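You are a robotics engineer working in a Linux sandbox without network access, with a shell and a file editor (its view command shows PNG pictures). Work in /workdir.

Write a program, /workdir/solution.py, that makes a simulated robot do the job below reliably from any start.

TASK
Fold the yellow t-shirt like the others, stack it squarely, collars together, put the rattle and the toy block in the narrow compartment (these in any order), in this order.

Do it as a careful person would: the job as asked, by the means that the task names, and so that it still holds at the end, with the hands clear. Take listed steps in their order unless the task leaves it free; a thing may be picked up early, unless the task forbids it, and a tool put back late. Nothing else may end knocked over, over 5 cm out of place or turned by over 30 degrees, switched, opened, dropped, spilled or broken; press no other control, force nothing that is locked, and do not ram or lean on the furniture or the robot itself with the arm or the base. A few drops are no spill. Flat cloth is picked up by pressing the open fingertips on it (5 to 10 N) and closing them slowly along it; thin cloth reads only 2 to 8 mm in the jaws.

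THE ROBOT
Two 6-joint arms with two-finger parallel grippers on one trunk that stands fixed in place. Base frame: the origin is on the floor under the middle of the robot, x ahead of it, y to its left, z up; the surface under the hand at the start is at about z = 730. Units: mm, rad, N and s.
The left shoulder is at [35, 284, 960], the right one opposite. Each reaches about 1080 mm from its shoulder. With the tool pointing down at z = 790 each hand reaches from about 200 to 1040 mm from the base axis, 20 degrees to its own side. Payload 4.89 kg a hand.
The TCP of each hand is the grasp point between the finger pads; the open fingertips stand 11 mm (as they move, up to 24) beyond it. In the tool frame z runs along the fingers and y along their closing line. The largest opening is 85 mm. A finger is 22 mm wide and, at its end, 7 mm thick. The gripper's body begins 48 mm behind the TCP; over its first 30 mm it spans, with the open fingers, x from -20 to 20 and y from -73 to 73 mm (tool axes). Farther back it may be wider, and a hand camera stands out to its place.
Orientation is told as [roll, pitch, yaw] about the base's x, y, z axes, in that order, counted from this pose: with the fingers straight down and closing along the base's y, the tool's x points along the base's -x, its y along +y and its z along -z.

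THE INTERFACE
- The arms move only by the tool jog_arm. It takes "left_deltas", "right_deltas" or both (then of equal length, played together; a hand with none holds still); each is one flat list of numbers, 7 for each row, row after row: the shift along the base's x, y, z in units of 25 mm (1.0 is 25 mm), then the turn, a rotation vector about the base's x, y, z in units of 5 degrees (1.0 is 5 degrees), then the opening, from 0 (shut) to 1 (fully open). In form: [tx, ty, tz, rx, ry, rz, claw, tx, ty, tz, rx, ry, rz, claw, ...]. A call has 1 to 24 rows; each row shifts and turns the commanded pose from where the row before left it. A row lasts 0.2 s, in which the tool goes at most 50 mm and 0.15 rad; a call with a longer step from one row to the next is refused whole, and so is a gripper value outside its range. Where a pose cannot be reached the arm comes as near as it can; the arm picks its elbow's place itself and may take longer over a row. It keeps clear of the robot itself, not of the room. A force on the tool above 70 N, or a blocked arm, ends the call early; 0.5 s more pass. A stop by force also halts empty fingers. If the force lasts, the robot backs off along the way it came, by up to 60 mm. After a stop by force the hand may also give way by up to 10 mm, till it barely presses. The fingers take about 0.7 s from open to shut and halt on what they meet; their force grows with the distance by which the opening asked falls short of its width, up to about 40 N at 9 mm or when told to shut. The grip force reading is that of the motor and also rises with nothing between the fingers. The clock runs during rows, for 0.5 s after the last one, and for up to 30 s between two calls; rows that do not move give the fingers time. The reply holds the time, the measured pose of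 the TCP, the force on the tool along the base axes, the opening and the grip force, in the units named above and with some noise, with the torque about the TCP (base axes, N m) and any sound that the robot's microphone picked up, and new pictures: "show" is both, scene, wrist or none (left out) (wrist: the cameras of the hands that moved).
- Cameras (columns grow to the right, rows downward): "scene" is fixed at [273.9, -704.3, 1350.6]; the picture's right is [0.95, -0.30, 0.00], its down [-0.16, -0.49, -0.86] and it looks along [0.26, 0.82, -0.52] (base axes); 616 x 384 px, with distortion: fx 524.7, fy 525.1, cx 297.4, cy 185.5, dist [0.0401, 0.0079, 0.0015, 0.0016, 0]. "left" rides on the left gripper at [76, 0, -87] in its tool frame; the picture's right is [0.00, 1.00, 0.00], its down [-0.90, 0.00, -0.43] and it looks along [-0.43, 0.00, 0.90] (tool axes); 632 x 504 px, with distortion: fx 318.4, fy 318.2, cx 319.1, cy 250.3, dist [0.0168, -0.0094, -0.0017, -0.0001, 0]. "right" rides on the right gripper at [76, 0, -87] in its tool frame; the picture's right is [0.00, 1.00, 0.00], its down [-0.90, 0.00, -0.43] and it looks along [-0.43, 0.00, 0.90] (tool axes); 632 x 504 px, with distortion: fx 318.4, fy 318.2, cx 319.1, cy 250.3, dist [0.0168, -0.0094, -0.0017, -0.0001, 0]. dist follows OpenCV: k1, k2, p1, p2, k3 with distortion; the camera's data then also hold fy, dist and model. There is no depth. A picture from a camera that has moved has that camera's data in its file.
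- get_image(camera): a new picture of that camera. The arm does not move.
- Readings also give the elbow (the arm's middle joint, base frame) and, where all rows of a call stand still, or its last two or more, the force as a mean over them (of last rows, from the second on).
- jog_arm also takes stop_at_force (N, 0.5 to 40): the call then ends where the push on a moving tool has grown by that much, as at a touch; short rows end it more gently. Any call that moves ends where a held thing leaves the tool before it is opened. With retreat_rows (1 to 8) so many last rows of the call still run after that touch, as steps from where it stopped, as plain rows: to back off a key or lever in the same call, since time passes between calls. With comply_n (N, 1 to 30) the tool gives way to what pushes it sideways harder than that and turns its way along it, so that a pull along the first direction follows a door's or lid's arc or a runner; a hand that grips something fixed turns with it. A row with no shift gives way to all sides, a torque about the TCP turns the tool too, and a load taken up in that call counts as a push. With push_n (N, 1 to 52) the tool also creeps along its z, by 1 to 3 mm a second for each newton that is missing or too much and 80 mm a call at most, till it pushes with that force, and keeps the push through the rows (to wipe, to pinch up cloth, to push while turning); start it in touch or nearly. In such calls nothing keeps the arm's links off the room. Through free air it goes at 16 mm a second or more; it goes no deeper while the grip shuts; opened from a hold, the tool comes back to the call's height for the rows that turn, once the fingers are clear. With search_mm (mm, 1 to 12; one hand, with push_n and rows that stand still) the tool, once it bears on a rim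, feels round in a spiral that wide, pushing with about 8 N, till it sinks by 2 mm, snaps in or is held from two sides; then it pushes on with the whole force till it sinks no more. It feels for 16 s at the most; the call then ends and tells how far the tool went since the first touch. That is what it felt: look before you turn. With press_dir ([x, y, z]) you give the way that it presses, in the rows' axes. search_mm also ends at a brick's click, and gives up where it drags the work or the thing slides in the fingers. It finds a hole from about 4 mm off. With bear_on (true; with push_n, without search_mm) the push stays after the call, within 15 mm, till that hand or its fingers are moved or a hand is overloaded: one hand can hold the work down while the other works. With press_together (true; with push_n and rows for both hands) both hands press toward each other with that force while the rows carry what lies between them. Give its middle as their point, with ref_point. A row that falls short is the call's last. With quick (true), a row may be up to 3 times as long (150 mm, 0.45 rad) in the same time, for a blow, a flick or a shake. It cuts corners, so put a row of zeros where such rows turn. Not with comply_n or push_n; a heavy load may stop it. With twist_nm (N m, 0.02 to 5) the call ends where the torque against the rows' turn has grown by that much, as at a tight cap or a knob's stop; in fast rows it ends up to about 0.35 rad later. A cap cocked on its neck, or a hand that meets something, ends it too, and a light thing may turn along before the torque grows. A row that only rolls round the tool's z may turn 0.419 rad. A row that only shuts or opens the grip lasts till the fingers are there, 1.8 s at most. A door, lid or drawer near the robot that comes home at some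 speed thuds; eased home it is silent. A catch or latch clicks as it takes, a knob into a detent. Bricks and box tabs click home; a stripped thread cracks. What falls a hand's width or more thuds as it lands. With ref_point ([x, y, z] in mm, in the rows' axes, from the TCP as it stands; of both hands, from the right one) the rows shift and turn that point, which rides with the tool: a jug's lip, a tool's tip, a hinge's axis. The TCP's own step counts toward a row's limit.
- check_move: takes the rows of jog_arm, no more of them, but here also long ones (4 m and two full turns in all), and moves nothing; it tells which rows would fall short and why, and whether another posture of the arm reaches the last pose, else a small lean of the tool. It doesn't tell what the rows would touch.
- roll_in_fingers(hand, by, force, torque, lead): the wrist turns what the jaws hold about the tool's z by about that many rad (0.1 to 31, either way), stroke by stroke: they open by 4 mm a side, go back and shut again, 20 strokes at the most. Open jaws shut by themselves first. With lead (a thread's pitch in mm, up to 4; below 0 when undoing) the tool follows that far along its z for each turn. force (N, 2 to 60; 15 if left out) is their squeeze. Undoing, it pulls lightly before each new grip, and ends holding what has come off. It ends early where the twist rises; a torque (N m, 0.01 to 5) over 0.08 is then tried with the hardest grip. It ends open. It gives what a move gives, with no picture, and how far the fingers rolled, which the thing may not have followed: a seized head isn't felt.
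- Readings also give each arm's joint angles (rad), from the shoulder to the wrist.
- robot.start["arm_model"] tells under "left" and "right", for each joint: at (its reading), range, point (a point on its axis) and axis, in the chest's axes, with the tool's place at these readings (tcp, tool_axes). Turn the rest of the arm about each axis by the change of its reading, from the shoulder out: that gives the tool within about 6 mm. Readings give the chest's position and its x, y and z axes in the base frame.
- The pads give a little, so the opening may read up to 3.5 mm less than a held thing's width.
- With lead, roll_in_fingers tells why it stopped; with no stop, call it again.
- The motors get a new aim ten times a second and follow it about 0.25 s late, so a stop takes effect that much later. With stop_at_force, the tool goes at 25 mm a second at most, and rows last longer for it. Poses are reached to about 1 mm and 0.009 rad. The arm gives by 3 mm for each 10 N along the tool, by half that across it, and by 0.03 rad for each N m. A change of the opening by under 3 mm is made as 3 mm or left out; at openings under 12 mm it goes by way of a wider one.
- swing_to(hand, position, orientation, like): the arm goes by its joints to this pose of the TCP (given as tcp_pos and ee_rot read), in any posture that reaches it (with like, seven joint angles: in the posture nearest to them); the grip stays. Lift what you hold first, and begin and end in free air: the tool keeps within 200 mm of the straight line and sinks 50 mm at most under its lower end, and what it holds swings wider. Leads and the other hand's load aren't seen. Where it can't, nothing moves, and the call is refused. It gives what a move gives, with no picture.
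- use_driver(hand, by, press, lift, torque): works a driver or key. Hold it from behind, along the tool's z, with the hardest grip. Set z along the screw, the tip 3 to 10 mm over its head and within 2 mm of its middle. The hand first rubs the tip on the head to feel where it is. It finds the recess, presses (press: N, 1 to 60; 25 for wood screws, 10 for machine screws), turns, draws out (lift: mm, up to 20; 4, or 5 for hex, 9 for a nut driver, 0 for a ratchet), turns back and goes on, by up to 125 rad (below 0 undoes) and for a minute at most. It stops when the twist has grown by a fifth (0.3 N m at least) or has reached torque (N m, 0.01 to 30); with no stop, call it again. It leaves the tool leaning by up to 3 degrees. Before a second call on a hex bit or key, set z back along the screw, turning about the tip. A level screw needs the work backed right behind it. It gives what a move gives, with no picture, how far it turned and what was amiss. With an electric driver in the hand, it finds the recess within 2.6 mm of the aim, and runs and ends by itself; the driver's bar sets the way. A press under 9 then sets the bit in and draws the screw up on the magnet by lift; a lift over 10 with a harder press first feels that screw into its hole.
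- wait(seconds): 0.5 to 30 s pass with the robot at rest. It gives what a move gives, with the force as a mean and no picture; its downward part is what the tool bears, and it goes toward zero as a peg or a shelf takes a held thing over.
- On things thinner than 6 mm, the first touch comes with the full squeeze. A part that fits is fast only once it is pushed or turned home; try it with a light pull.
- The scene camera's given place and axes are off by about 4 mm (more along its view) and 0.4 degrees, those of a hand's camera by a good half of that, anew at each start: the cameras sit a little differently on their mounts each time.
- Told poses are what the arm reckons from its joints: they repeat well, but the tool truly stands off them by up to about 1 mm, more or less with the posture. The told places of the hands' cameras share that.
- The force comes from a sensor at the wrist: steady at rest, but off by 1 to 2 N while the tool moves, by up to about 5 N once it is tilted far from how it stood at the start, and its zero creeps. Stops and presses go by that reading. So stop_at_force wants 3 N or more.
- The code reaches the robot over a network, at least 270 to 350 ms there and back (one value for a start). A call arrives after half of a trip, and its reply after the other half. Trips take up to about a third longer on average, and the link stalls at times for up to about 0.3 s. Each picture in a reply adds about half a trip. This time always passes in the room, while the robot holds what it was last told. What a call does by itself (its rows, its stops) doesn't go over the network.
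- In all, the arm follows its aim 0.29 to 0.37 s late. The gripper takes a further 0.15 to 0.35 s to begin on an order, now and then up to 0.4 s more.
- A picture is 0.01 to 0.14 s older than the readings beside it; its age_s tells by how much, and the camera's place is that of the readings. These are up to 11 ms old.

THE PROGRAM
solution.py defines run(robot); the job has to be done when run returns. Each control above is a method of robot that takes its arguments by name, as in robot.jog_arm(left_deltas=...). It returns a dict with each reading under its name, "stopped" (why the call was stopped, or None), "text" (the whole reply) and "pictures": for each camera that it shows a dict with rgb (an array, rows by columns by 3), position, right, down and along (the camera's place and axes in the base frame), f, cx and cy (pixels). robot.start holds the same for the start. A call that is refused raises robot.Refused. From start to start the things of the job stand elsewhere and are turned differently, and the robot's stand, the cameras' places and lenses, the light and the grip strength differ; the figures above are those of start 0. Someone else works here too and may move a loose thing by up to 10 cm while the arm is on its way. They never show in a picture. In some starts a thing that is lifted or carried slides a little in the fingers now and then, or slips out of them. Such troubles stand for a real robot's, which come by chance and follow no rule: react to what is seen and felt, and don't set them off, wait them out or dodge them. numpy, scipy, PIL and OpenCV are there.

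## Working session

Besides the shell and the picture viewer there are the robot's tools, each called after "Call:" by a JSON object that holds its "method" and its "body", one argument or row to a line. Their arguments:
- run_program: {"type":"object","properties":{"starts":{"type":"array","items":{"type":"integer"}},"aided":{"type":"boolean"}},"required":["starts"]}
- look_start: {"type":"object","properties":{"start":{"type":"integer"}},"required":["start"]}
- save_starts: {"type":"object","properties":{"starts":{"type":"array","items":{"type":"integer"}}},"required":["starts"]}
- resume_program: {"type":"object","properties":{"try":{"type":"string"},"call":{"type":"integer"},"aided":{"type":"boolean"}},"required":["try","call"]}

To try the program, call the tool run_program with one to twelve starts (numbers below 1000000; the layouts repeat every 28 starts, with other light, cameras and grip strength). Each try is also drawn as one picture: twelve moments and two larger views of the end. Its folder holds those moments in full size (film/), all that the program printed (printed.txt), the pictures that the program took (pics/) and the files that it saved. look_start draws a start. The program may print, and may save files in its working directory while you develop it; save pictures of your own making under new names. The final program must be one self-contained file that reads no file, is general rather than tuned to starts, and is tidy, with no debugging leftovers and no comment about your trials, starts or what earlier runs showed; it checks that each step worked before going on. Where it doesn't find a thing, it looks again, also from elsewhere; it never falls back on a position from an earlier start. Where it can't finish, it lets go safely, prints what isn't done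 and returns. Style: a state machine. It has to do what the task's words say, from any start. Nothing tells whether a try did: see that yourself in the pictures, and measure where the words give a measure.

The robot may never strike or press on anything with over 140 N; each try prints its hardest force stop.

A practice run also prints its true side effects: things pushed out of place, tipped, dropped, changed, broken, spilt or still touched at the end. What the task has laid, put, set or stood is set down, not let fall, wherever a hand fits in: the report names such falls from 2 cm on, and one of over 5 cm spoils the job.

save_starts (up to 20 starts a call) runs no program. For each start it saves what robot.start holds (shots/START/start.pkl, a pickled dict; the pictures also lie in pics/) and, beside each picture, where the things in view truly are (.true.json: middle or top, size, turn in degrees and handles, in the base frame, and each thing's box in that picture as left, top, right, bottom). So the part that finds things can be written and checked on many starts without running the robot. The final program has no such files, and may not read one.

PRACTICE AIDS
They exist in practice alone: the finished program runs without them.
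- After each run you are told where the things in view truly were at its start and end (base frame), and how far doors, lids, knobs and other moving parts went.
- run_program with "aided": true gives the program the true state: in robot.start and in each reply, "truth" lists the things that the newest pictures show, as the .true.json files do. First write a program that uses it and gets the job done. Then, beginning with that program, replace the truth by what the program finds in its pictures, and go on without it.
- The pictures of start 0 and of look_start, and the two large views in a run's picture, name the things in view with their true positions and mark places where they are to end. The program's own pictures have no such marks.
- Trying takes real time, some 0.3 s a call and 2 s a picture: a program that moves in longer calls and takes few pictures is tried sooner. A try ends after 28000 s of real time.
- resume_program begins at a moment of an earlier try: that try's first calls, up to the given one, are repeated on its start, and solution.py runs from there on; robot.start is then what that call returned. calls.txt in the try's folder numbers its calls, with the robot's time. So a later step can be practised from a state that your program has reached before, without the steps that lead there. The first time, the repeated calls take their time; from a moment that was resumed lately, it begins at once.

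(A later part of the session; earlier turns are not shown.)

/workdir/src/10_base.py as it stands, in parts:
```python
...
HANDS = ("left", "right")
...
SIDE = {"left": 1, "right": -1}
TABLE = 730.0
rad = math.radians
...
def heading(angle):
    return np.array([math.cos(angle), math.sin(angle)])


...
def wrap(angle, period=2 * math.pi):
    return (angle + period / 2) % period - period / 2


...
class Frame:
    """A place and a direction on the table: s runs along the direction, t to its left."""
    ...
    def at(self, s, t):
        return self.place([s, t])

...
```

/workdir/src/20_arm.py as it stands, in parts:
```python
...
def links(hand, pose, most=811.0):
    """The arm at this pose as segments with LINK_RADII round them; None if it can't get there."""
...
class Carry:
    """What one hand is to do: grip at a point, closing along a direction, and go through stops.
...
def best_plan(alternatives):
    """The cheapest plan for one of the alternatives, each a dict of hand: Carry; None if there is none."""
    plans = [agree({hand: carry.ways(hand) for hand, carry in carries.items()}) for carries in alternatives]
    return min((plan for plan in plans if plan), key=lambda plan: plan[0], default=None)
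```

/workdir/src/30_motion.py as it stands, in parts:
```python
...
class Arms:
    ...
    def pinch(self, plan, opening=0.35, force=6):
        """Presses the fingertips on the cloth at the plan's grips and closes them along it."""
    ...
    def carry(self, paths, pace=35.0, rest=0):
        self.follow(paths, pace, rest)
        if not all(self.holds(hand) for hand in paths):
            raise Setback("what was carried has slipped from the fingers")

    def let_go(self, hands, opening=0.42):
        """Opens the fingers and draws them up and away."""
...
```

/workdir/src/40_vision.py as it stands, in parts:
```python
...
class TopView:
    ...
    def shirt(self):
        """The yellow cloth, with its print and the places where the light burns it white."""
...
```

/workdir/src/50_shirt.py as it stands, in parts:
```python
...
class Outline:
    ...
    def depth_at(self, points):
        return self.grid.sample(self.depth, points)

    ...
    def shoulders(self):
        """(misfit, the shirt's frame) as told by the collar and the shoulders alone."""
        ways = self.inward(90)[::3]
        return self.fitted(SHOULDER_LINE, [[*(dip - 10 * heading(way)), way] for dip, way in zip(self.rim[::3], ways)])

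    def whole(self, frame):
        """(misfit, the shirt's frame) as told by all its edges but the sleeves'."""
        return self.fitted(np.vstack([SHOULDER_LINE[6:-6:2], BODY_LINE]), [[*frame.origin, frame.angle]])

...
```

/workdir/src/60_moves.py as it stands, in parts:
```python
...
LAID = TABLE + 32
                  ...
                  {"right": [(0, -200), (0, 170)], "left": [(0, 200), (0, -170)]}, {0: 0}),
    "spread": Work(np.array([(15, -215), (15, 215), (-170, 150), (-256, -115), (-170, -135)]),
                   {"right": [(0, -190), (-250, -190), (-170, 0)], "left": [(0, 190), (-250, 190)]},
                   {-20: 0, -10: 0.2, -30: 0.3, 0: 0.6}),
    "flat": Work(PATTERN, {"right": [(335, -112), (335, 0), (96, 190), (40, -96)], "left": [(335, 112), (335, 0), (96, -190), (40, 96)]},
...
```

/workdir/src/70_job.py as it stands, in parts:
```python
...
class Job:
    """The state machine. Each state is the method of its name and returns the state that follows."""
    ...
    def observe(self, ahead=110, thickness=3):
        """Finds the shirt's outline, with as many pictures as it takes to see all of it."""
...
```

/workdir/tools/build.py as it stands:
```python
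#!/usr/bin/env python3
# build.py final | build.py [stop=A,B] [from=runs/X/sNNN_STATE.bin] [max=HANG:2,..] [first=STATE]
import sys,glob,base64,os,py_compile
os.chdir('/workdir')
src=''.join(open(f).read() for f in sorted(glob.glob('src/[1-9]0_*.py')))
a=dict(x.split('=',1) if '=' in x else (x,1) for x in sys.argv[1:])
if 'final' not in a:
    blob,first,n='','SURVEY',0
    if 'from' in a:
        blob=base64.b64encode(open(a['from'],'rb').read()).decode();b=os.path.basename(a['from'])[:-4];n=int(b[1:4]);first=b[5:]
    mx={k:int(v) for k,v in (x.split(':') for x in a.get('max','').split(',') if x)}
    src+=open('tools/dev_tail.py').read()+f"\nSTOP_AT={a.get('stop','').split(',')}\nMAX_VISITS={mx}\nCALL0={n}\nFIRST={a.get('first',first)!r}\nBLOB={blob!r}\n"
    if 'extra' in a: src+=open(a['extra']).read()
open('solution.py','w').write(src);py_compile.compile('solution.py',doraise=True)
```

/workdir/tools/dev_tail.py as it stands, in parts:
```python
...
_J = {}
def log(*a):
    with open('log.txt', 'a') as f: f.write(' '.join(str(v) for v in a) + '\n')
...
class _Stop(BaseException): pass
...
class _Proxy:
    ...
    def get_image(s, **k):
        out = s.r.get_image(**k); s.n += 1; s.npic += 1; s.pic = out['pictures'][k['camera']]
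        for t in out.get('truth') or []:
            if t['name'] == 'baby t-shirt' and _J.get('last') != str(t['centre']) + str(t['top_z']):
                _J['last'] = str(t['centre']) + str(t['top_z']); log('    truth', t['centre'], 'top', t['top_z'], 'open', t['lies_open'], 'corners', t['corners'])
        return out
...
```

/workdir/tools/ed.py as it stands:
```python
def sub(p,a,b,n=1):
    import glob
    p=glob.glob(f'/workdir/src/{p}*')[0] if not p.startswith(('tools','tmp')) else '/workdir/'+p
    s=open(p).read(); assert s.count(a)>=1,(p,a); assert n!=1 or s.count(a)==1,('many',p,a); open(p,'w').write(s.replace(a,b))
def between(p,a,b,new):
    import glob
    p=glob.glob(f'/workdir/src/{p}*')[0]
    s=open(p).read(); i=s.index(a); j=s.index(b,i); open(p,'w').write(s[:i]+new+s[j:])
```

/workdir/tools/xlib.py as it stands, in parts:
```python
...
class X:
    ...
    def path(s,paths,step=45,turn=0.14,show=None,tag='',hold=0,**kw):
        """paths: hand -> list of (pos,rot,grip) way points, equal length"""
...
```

View /workdir/tmp/a.png

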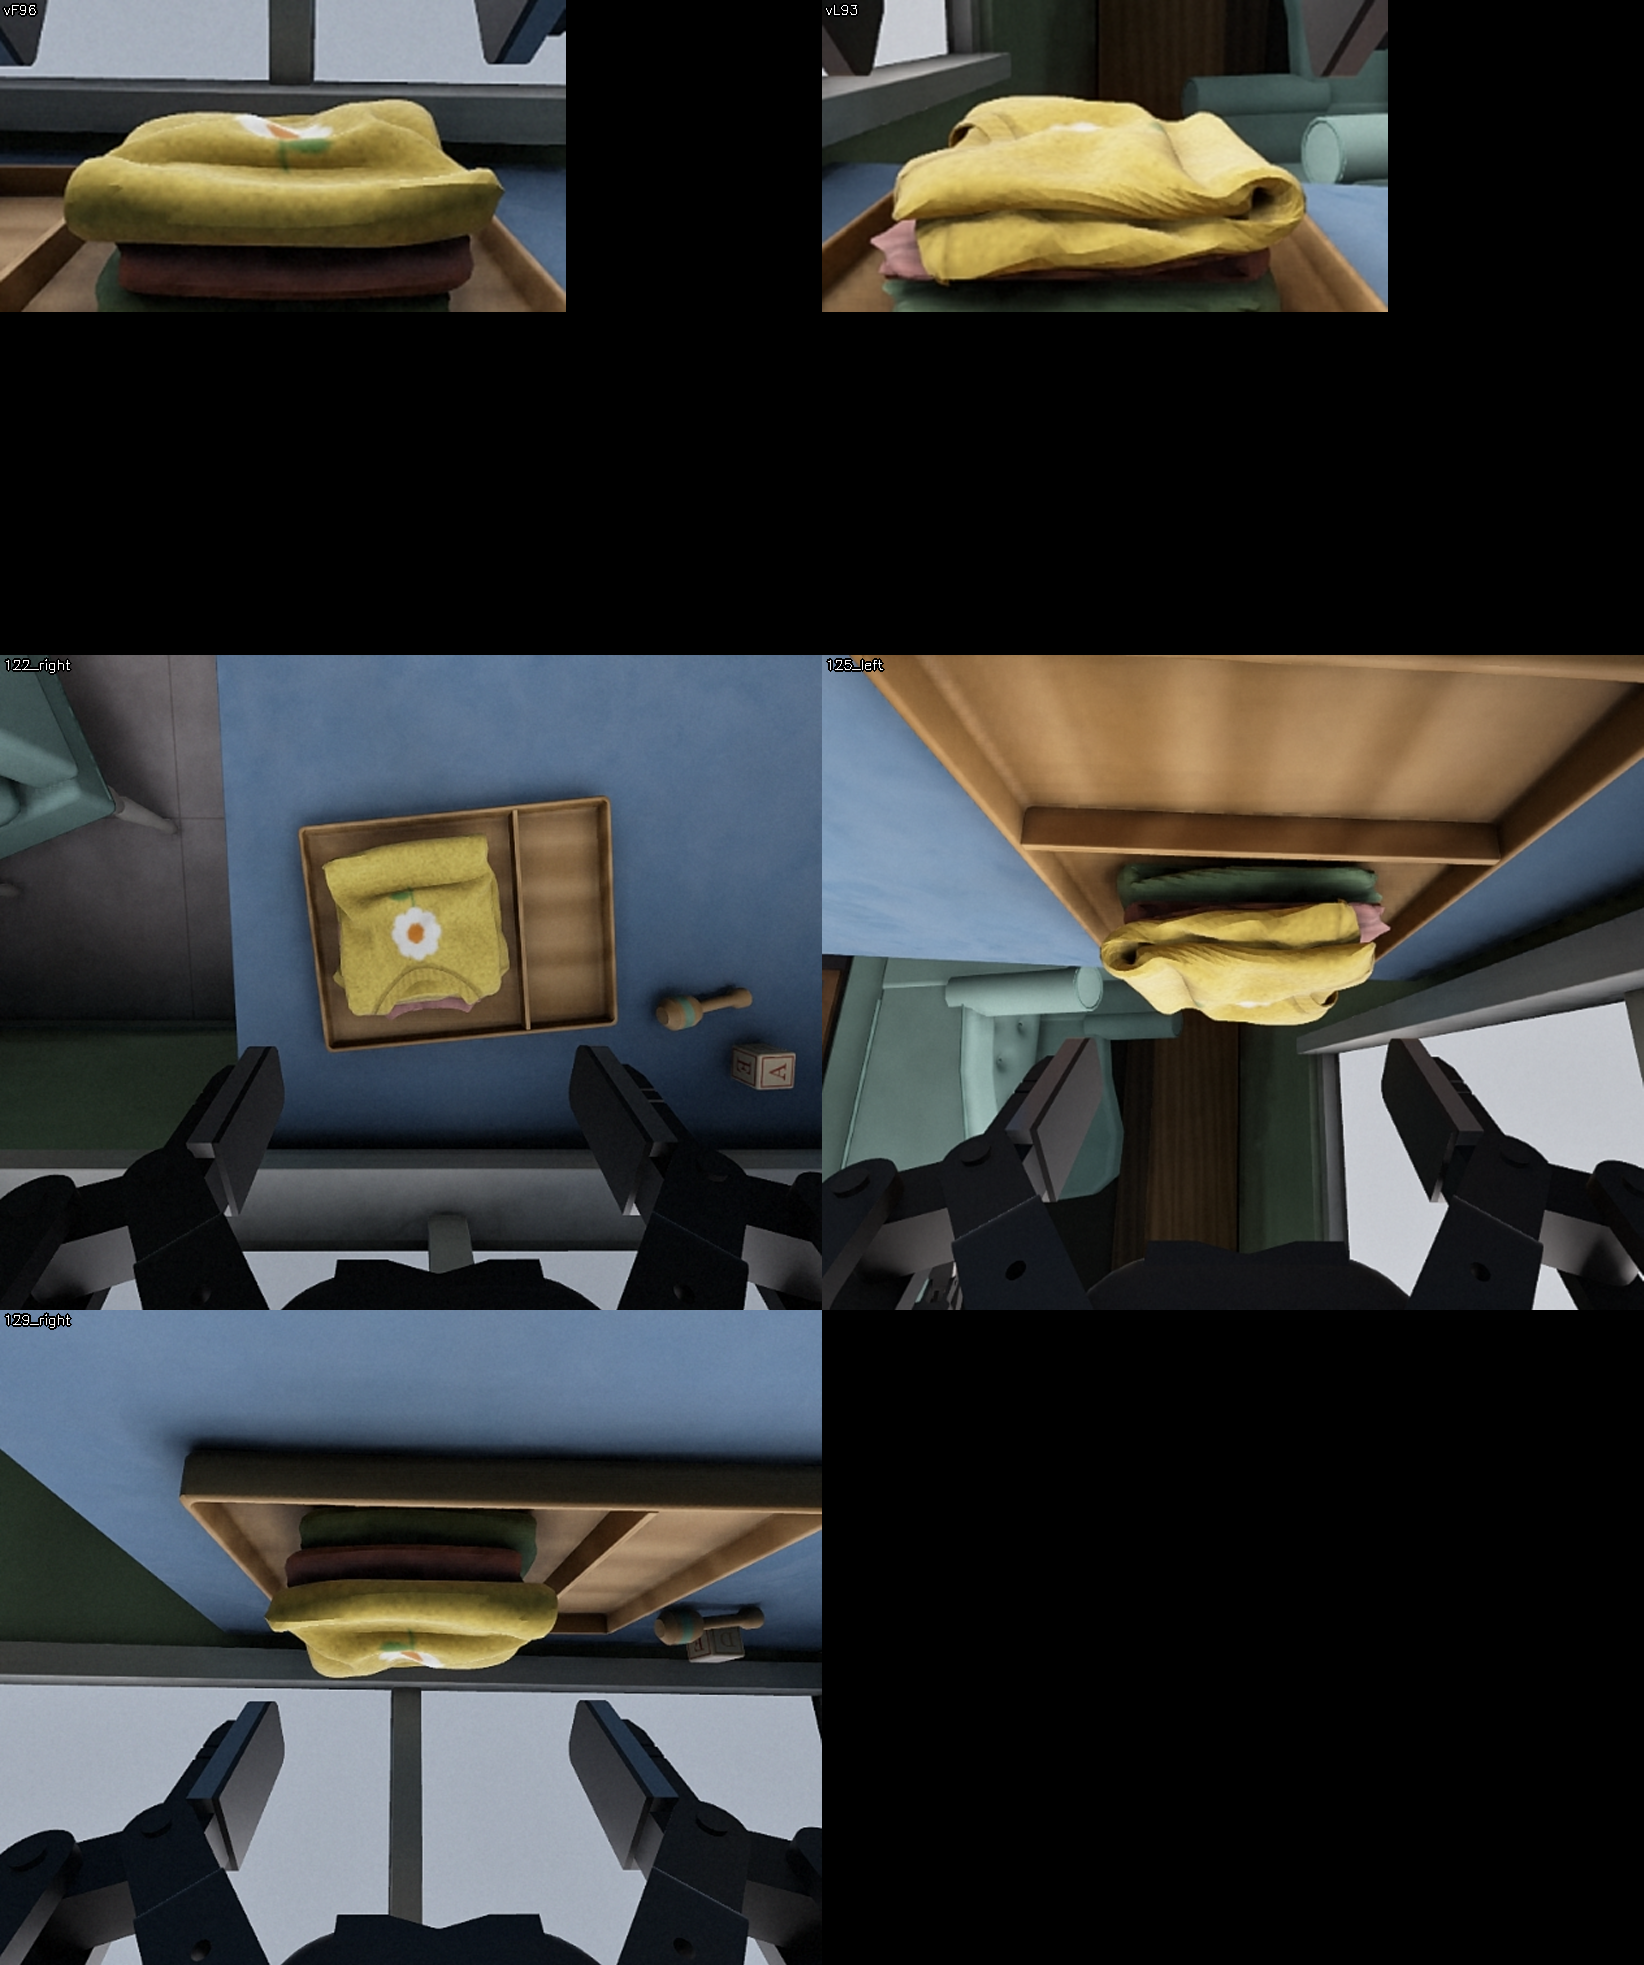

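```bash
cd /workdir; cat > tmp/e2.py <<'E'
VAR=[dict(t=100,tw=0,tilt=0,path='A'),dict(t=100,tw=35,tilt=0,path='A'),dict(t=100,tw=0,tilt=35,path='A'),dict(t=100,tw=0,tilt=0,path='B'),
     dict(t=125,tw=0,tilt=0,path='A'),dict(t=125,tw=0,tilt=35,path='A'),dict(t=145,tw=0,tilt=35,path='A'),dict(t=100,tw=-25,tilt=0,path='A'),dict(t=115,tw=25,tilt=35,path='B')]
def _x(self):
    place=self.places['flat'];off=int(abs(self.tray_home.origin[0])//7+abs(self.tray_home.origin[1])//7)
    for i in range(len(VAR)):
        k=(off+i)%len(VAR);v=VAR[k];shirt=self.shirt;turn=wrap(place.angle-shirt.angle,math.pi);car={}
        T=v['t'];s0=np.interp(T,[50,110,205],[12,40,92])+14
        for hand,side in SIDE.items():
            way={'A':[(350,1115),(350,1080),(s0+51,800),(s0-3,LAID)],'B':[(350,1115),(350,1080),(s0+150,835),(s0+30,795),(s0-3,LAID)]}[v['path']]
            stops=[(shirt.at(120,side*(T-4)),1000,0.0)]+[(place.at(s,side*(T-4)),z,turn-side*rad(v['tw'])) for s,z in way]
            car[hand]=Carry(shirt.at(s0,side*T),shirt.angle-side*rad(25),stops,slack=rad(15),z=TABLE+30)
        plan=best_plan([car])
        if not plan: log('VAR',k,'no plan');continue
        plan=plan[1]
        for h in plan:
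            for p in plan[h][4:]:
                if v['tilt'] and math.hypot(*p[4:])<0.5:
                    q=p.copy();q[4:]+=rad(v['tilt'])*heading(place.angle);q[:2]-=14*heading(place.angle)
                    if links(h,q) is not None: p[:]=q
        self.arms.pinch(plan);self.shirt_at=place.at(190,0)
        self.arms.carry({h:p[2:4] for h,p in plan.items()},rest=4)
        self.arms.carry({h:p[4:6] for h,p in plan.items()})
        if i<3: self.arms.robot.r.get_image(camera='scene');self.arms.robot.n+=1
        self.arms.carry({h:p[6:] for h,p in plan.items()})
        self.arms.let_go(HANDS,0.3 if v['tilt'] else 0.42)
        _J['state']='v%d'%k
        o=self.observe();e,self.shirt=o.shoulders();e2,w=o.whole(self.shirt)
        log('VAR',k,i,'fit %.1f %.1f'%(e,e2),'tips',[round(-o.depth_at(w.at(95,s*198)[None])[0]) for s in (1,-1)],'area %.0f'%o.area)
        if e>7: self.shirt=Frame(*place.origin,place.angle)
    raise _Stop()
Job.lay_flat=_x
E
python3 - <<'E'
import sys;sys.path.insert(0,'tools')
from ed import *
sub('60','''np.array([(15, -215), (15, 215), (-170, 150), (-256, -115), (-170, -135)]),''','''np.array([(15, -215), (15, 215), (-170, 150), (-256, -115), (-170, -135)]),''')
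sub('60',"{-20: 0, -10: 0.2, -30: 0.3, 0: 0.6}","{20: 0, 10: 0.1, 0: 0.3, -10: 0.8, -20: 1.5}")
E
tools/build.py extra=tmp/e2.py max=HANG:2
```

```text
(no output)
```

Call:
{"method": "run_program", "body": {
  "starts": [0,8,14,15,24],
  "aided": true
}}

```text
start 0: the program ran to its end; ended at 449 s after 145 calls; force stops 0; side effects: gift tray was pushed out of place; picture: runs/027_start0/film.png
truly, at the start (base frame, mm): baby t-shirt middle [420.0, -149.0, 753.0], its own corners (two of the hem, then the upper outer ends) [[459.0, -86.0, 765.0], [486.0, -236.0, 732.0], [328.0, -180.0, 731.0], [439.0, -70.0, 757.0]], the middle of its top edge [454.0, -76.0, 732.0], 25% lying open; rattle middle [728.0, 197.0, 748.0], turned 7.0 degrees; narrow compartment top [717.0, -88.0, 735.0], turned -98.0 degrees; toy block middle [597.0, 210.0, 750.0], turned 83.0 degrees; folded baby t-shirt middle [696.0, -248.0, 765.0], turned -97.0 degrees; folded baby t-shirt middle [693.0, -250.0, 745.0], turned -100.0 degrees; gift tray middle [701.0, -196.0, 743.0], turned -98.0 degrees; square plate middle [650.0, 490.0, 738.0], turned -90.0 degrees
truly, at the end (base frame, mm): baby t-shirt middle [477.0, -68.0, 736.0], its own corners (two of the hem, then the upper outer ends) [[311.0, 31.0, 732.0], [345.0, -204.0, 736.0], [577.0, -244.0, 734.0], [512.0, 128.0, 742.0]], the middle of its top edge [470.0, -73.0, 736.0], 70% lying open; rattle middle [728.0, 197.0, 748.0], turned 7.0 degrees; narrow compartment top [819.0, -88.0, 735.0], turned -90.0 degrees; toy block middle [597.0, 210.0, 750.0], turned 83.0 degrees; tealight holder middle [370.0, 750.0, 741.0], turned -90.0 degrees; walnut block middle [485.0, 708.0, 745.0], turned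 -90.0 degrees; napkin middle [413.0, 498.0, 748.0], its own corners [[439.0, 519.0, 731.0], [476.0, 453.0, 769.0], [411.0, 461.0, 781.0], [396.0, 587.0, 731.0]], 15% lying open; billy button flower middle [590.0, 673.0, 769.0], turned -90.0 degrees; pink spray rose middle [645.0, 703.0, 801.0], turned -90.0 degrees; boxwood sprig middle [643.0, 640.0, 798.0], turned -90.0 degrees; stem vase middle [590.0, 738.0, 770.0], turned -90.0 degrees; table number middle [645.0, 768.0, 788.0], turned -90.0 degrees; stem rack middle [615.0, 708.0, 745.0], turned -90.0 degrees; folded baby t-shirt middle [821.0, -250.0, 765.0], turned -89.0 degrees; gift tray middle [818.0, -198.0, 743.0], turned -90.0 degrees; folded baby t-shirt middle [817.0, -247.0, 745.0], turned -92.0 degrees

start 8: the program ran to its end; ended at 486 s after 153 calls; force stops 0; side effects: none; picture: runs/027_start8/film.png
truly, at the start (base frame, mm): baby t-shirt middle [479.0, -191.0, 753.0], its own corners (two of the hem, then the upper outer ends) [[522.0, -131.0, 765.0], [538.0, -282.0, 732.0], [384.0, -214.0, 731.0], [503.0, -113.0, 757.0]], the middle of its top edge [518.0, -120.0, 732.0], 25% lying open; rattle middle [785.0, 45.0, 748.0], turned -22.0 degrees; narrow compartment top [766.0, -117.0, 735.0], turned -101.0 degrees; toy block middle [695.0, 125.0, 750.0], turned 6.0 degrees; folded baby t-shirt middle [738.0, -276.0, 765.0], turned -100.0 degrees; folded baby t-shirt middle [734.0, -280.0, 745.0], turned -102.0 degrees; gift tray middle [745.0, -225.0, 743.0], turned -101.0 degrees; square plate middle [700.0, 440.0, 738.0], turned -90.0 degrees; napkin middle [463.0, 448.0, 748.0], its own corners [[489.0, 469.0, 731.0], [526.0, 403.0, 769.0], [461.0,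 411.0, 781.0], [446.0, 537.0, 731.0]], 15% lying open
truly, at the end (base frame, mm): baby t-shirt middle [502.0, 131.0, 735.0], its own corners (two of the hem, then the upper outer ends) [[669.0, 263.0, 739.0], [681.0, 16.0, 733.0], [478.0, -3.0, 754.0], [420.0, 272.0, 731.0]], the middle of its top edge [345.0, 121.0, 732.0], 90% lying open; rattle middle [785.0, 45.0, 748.0], turned -22.0 degrees; narrow compartment top [766.0, -117.0, 735.0], turned -101.0 degrees; toy block middle [786.0, 174.0, 750.0], turned 7.0 degrees

start 14: the program ran to its end; ended at 168 s after 60 calls; force stops 0; side effects: gift tray was pushed out of place; picture: runs/027_start14/film.png
truly, at the start (base frame, mm): baby t-shirt middle [364.0, -167.0, 753.0], its own corners (two of the hem, then the upper outer ends) [[417.0, -115.0, 765.0], [408.0, -267.0, 732.0], [267.0, -175.0, 731.0], [401.0, -95.0, 757.0]], the middle of its top edge [414.0, -104.0, 732.0], 25% lying open; rattle middle [714.0, 125.0, 748.0], turned 14.0 degrees; narrow compartment top [621.0, -44.0, 735.0], turned -79.0 degrees; toy block middle [658.0, 235.0, 750.0], turned 20.0 degrees; folded baby t-shirt middle [653.0, -202.0, 765.0], turned -78.0 degrees; folded baby t-shirt middle [650.0, -194.0, 745.0], turned -81.0 degrees; gift tray middle [641.0, -152.0, 743.0], turned -79.0 degrees; square plate middle [600.0, 540.0, 738.0], turned -90.0 degrees
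truly, at the end (base frame, mm): baby t-shirt middle [376.0, 35.0, 736.0], its own corners (two of the hem, then the upper outer ends) [[324.0, -1.0, 732.0], [459.0, -153.0, 738.0], [213.0, -63.0, 720.0], [471.0, 226.0, 742.0]], the middle of its top edge [286.0, 137.0, 732.0], 72% lying open; rattle middle [714.0, 125.0, 748.0], turned 14.0 degrees; narrow compartment top [759.0, -43.0, 735.0], turned -91.0 degrees; toy block middle [658.0, 235.0, 750.0], turned 20.0 degrees

start 15: the program ran to its end; ended at 516 s after 151 calls; force stops 0; side effects: gift tray was pushed out of place; picture: runs/027_start15/film.png
truly, at the start (base frame, mm): baby t-shirt middle [402.0, -219.0, 753.0], its own corners (two of the hem, then the upper outer ends) [[456.0, -168.0, 765.0], [443.0, -319.0, 732.0], [305.0, -223.0, 731.0], [441.0, -147.0, 757.0]], the middle of its top edge [454.0, -157.0, 732.0], 25% lying open; rattle middle [671.0, 202.0, 748.0], turned -47.0 degrees; narrow compartment top [655.0, -78.0, 735.0], turned -87.0 degrees; toy block middle [712.0, 76.0, 750.0], turned 113.0 degrees; folded baby t-shirt middle [666.0, -239.0, 765.0], turned -86.0 degrees; folded baby t-shirt middle [664.0, -234.0, 745.0], turned -88.0 degrees; gift tray middle [660.0, -188.0, 743.0], turned -87.0 degrees; napkin middle [413.0, 498.0, 748.0], its own corners [[439.0, 519.0, 731.0], [476.0, 453.0, 769.0], [411.0, 461.0, 781.0], [396.0, 587.0, 731.0]], 15% lying open; square plate middle [650.0, 490.0, 738.0], turned -90.0 degrees
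truly, at the end (base frame, mm): baby t-shirt middle [470.0, -119.0, 735.0], its own corners (two of the hem, then the upper outer ends) [[654.0, -8.0, 738.0], [634.0, -256.0, 734.0], [381.0, -246.0, 731.0], [409.0, 4.0, 731.0]], the middle of its top edge [315.0, -113.0, 732.0], 88% lying open; rattle middle [671.0, 202.0, 748.0], turned -47.0 degrees; narrow compartment top [809.0, -83.0, 735.0], turned -91.0 degrees; toy block middle [712.0, 76.0, 750.0], turned 113.0 degrees; tealight holder middle [370.0, 750.0, 741.0], turned -90.0 degrees; walnut block middle [485.0, 708.0, 745.0], turned -90.0 degrees; napkin middle [413.0, 498.0, 748.0], its own corners [[439.0, 519.0, 731.0], [476.0, 453.0, 769.0], [411.0, 461.0, 781.0], [396.0, 587.0, 731.0]], 15% lying open; billy button flower middle [590.0, 673.0, 769.0], turned -90.0 degrees; folded baby t-shirt middle [809.0, -244.0, 765.0], turned -90.0 degrees; stem vase middle [590.0, 738.0, 770.0], turned -90.0 degrees; gift tray middle [808.0, -193.0, 743.0], turned -91.0 degrees; folded baby t-shirt middle [805.0, -242.0, 745.0], turned -92.0 degrees; stem rack middle [615.0, 708.0, 745.0], turned -90.0 degrees

start 24: the program ran to its end; ended at 108 s after 44 calls; force stops 0; side effects: none; picture: runs/027_start24/film.png
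truly, at the start (base frame, mm): baby t-shirt middle [405.0, -134.0, 753.0], its own corners (two of the hem, then the upper outer ends) [[458.0, -83.0, 765.0], [448.0, -234.0, 732.0], [308.0, -141.0, 731.0], [442.0, -62.0, 757.0]], the middle of its top edge [456.0, -72.0, 732.0], 25% lying open; rattle middle [908.0, -42.0, 748.0], turned -11.0 degrees; narrow compartment top [659.0, -77.0, 735.0], turned -88.0 degrees; toy block middle [914.0, 67.0, 750.0], turned 15.0 degrees; folded baby t-shirt middle [666.0, -238.0, 765.0], turned -87.0 degrees; folded baby t-shirt middle [663.0, -234.0, 745.0], turned -90.0 degrees; gift tray middle [662.0, -187.0, 743.0], turned -88.0 degrees
truly, at the end (base frame, mm): baby t-shirt middle [374.0, -94.0, 730.0], its own corners (two of the hem, then the upper outer ends) [[338.0, -137.0, 732.0], [460.0, -280.0, 737.0], [281.0, -190.0, 649.0], [457.0, 102.0, 737.0]], the middle of its top edge [274.0, 6.0, 727.0], 66% lying open; rattle middle [908.0, -42.0, 748.0], turned -11.0 degrees; narrow compartment top [659.0, -77.0, 735.0], turned -88.0 degrees; toy block middle [914.0, 67.0, 750.0], turned 15.0 degrees; tealight holder middle [370.0, 750.0, 741.0], turned -90.0 degrees; walnut block middle [485.0, 708.0, 745.0], turned -90.0 degrees; napkin middle [413.0, 498.0, 748.0], its own corners [[439.0, 519.0, 731.0], [476.0, 453.0, 769.0], [411.0, 461.0, 781.0], [396.0, 587.0, 731.0]], 15% lying open; billy button flower middle [590.0, 673.0, 769.0], turned -90.0 degrees; pink spray rose middle [645.0, 703.0, 801.0], turned -90.0 degrees; boxwood sprig middle [643.0, 640.0, 798.0], turned -90.0 degrees; stem vase middle [590.0, 738.0, 770.0], turned -90.0 degrees; folded baby t-shirt middle [666.0, -238.0, 765.0],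 turned -87.0 degrees; gift tray middle [662.0, -187.0, 743.0], turned -88.0 degrees; folded baby t-shirt middle [663.0, -234.0, 745.0], turned -90.0 degrees; table number middle [645.0, 768.0, 788.0], turned -90.0 degrees; stem rack middle [615.0, 708.0, 745.0], turned -90.0 degrees
!! HANG the cloth was missed
```

```bash
cd /workdir; grep -h VAR runs/027_*/log.txt | sort -k2,2n -k3,3n | tr '\n' ';' ; grep -m2 shoulders runs/027_*/log.txt | tr '\n' ';' | sed 's/runs.027_//g;s/.log.txt: *shoulders//g'; python3 - <<'E'
import cv2,glob,numpy as np
rows=[]
for r in sorted(glob.glob('runs/027_*')):
    row=[]
    for k in range(9):
        f=glob.glob(f'{r}/o*_v{k}.png');im=cv2.resize(cv2.imread(f[0])[30:370,20:380],None,fx=.55,fy=.55,interpolation=cv2.INTER_AREA) if f else np.zeros((187,198,3),np.uint8)
        cv2.putText(im,f[0][-10:-4] if f else '',(2,11),0,0.4,(255,255,255),1);row.append(im)
    rows.append(np.hstack(row))
cv2.imwrite('tmp/a.png',np.vstack(rows))
E
```

```text
VAR 0 5 fit 5.0 2.9 tips [47, -1] area 92012;VAR 0 6 fit 2.1 5.1 tips [37, -3] area 96800;VAR 1 0 fit 3.6 3.2 tips [53, 29] area 90515;VAR 1 6 fit 3.2 2.6 tips [37, 35] area 89863;VAR 1 7 fit 3.5 4.8 tips [42, 40] area 92297;VAR 2 1 fit 2.5 2.8 tips [55, 41] area 89014;VAR 2 7 fit 5.5 4.1 tips [39, 17] area 90288;VAR 2 8 fit 2.6 3.7 tips [32, 31] area 93436;VAR 3 0 fit 3.0 3.3 tips [44, -6] area 94068;VAR 3 2 fit 1.9 3.4 tips [53, -5] area 93452;VAR 3 8 fit 3.0 2.9 tips [36, 29] area 89397;VAR 4 0 fit 2.5 2.0 tips [-6, -8] area 96221;VAR 4 1 fit 2.7 4.2 tips [9, -11] area 97837;VAR 4 3 fit 2.9 4.0 tips [52, -8] area 93962;VAR 5 1 fit 3.1 4.2 tips [12, -4] area 92725;VAR 5 2 fit 2.7 3.1 tips [11, -8] area 95634;VAR 5 4 fit 4.8 3.8 tips [58, 4] area 88682;VAR 6 2 fit 2.9 5.6 tips [1, -4] area 92853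;VAR 6 3 fit 7.1 8.4 tips [16, -3] area 91224;VAR 6 5 fit 9.4 21.0 tips [64, 3] area 77789;VAR 7 3 fit 3.5 2.9 tips [43, -7] area 93643;VAR 7 4 fit 3.6 2.8 tips [31, -6] area 94468;VAR 8 4 fit 6.0 4.5 tips [43, -1] area 91296;VAR 8 5 fit 3.1 4.4 tips [25, -2] area 95875;start0  (11.0 F(498 -119 -149));start0  (3.9 F(336 10 -30));start14  (11.5 F(443 -155 -163));start14  (5.9 F(218 58 -19));start15  (10.5 F(379 -299 70));start15  (3.3 F(335 7 -29));start24  (11.6 F(488 -124 -164));start24  (5.9 F(330 77 -56));start8  (10.3 F(471 -272 79));start8  (4.6 F(394 211 -43));
```

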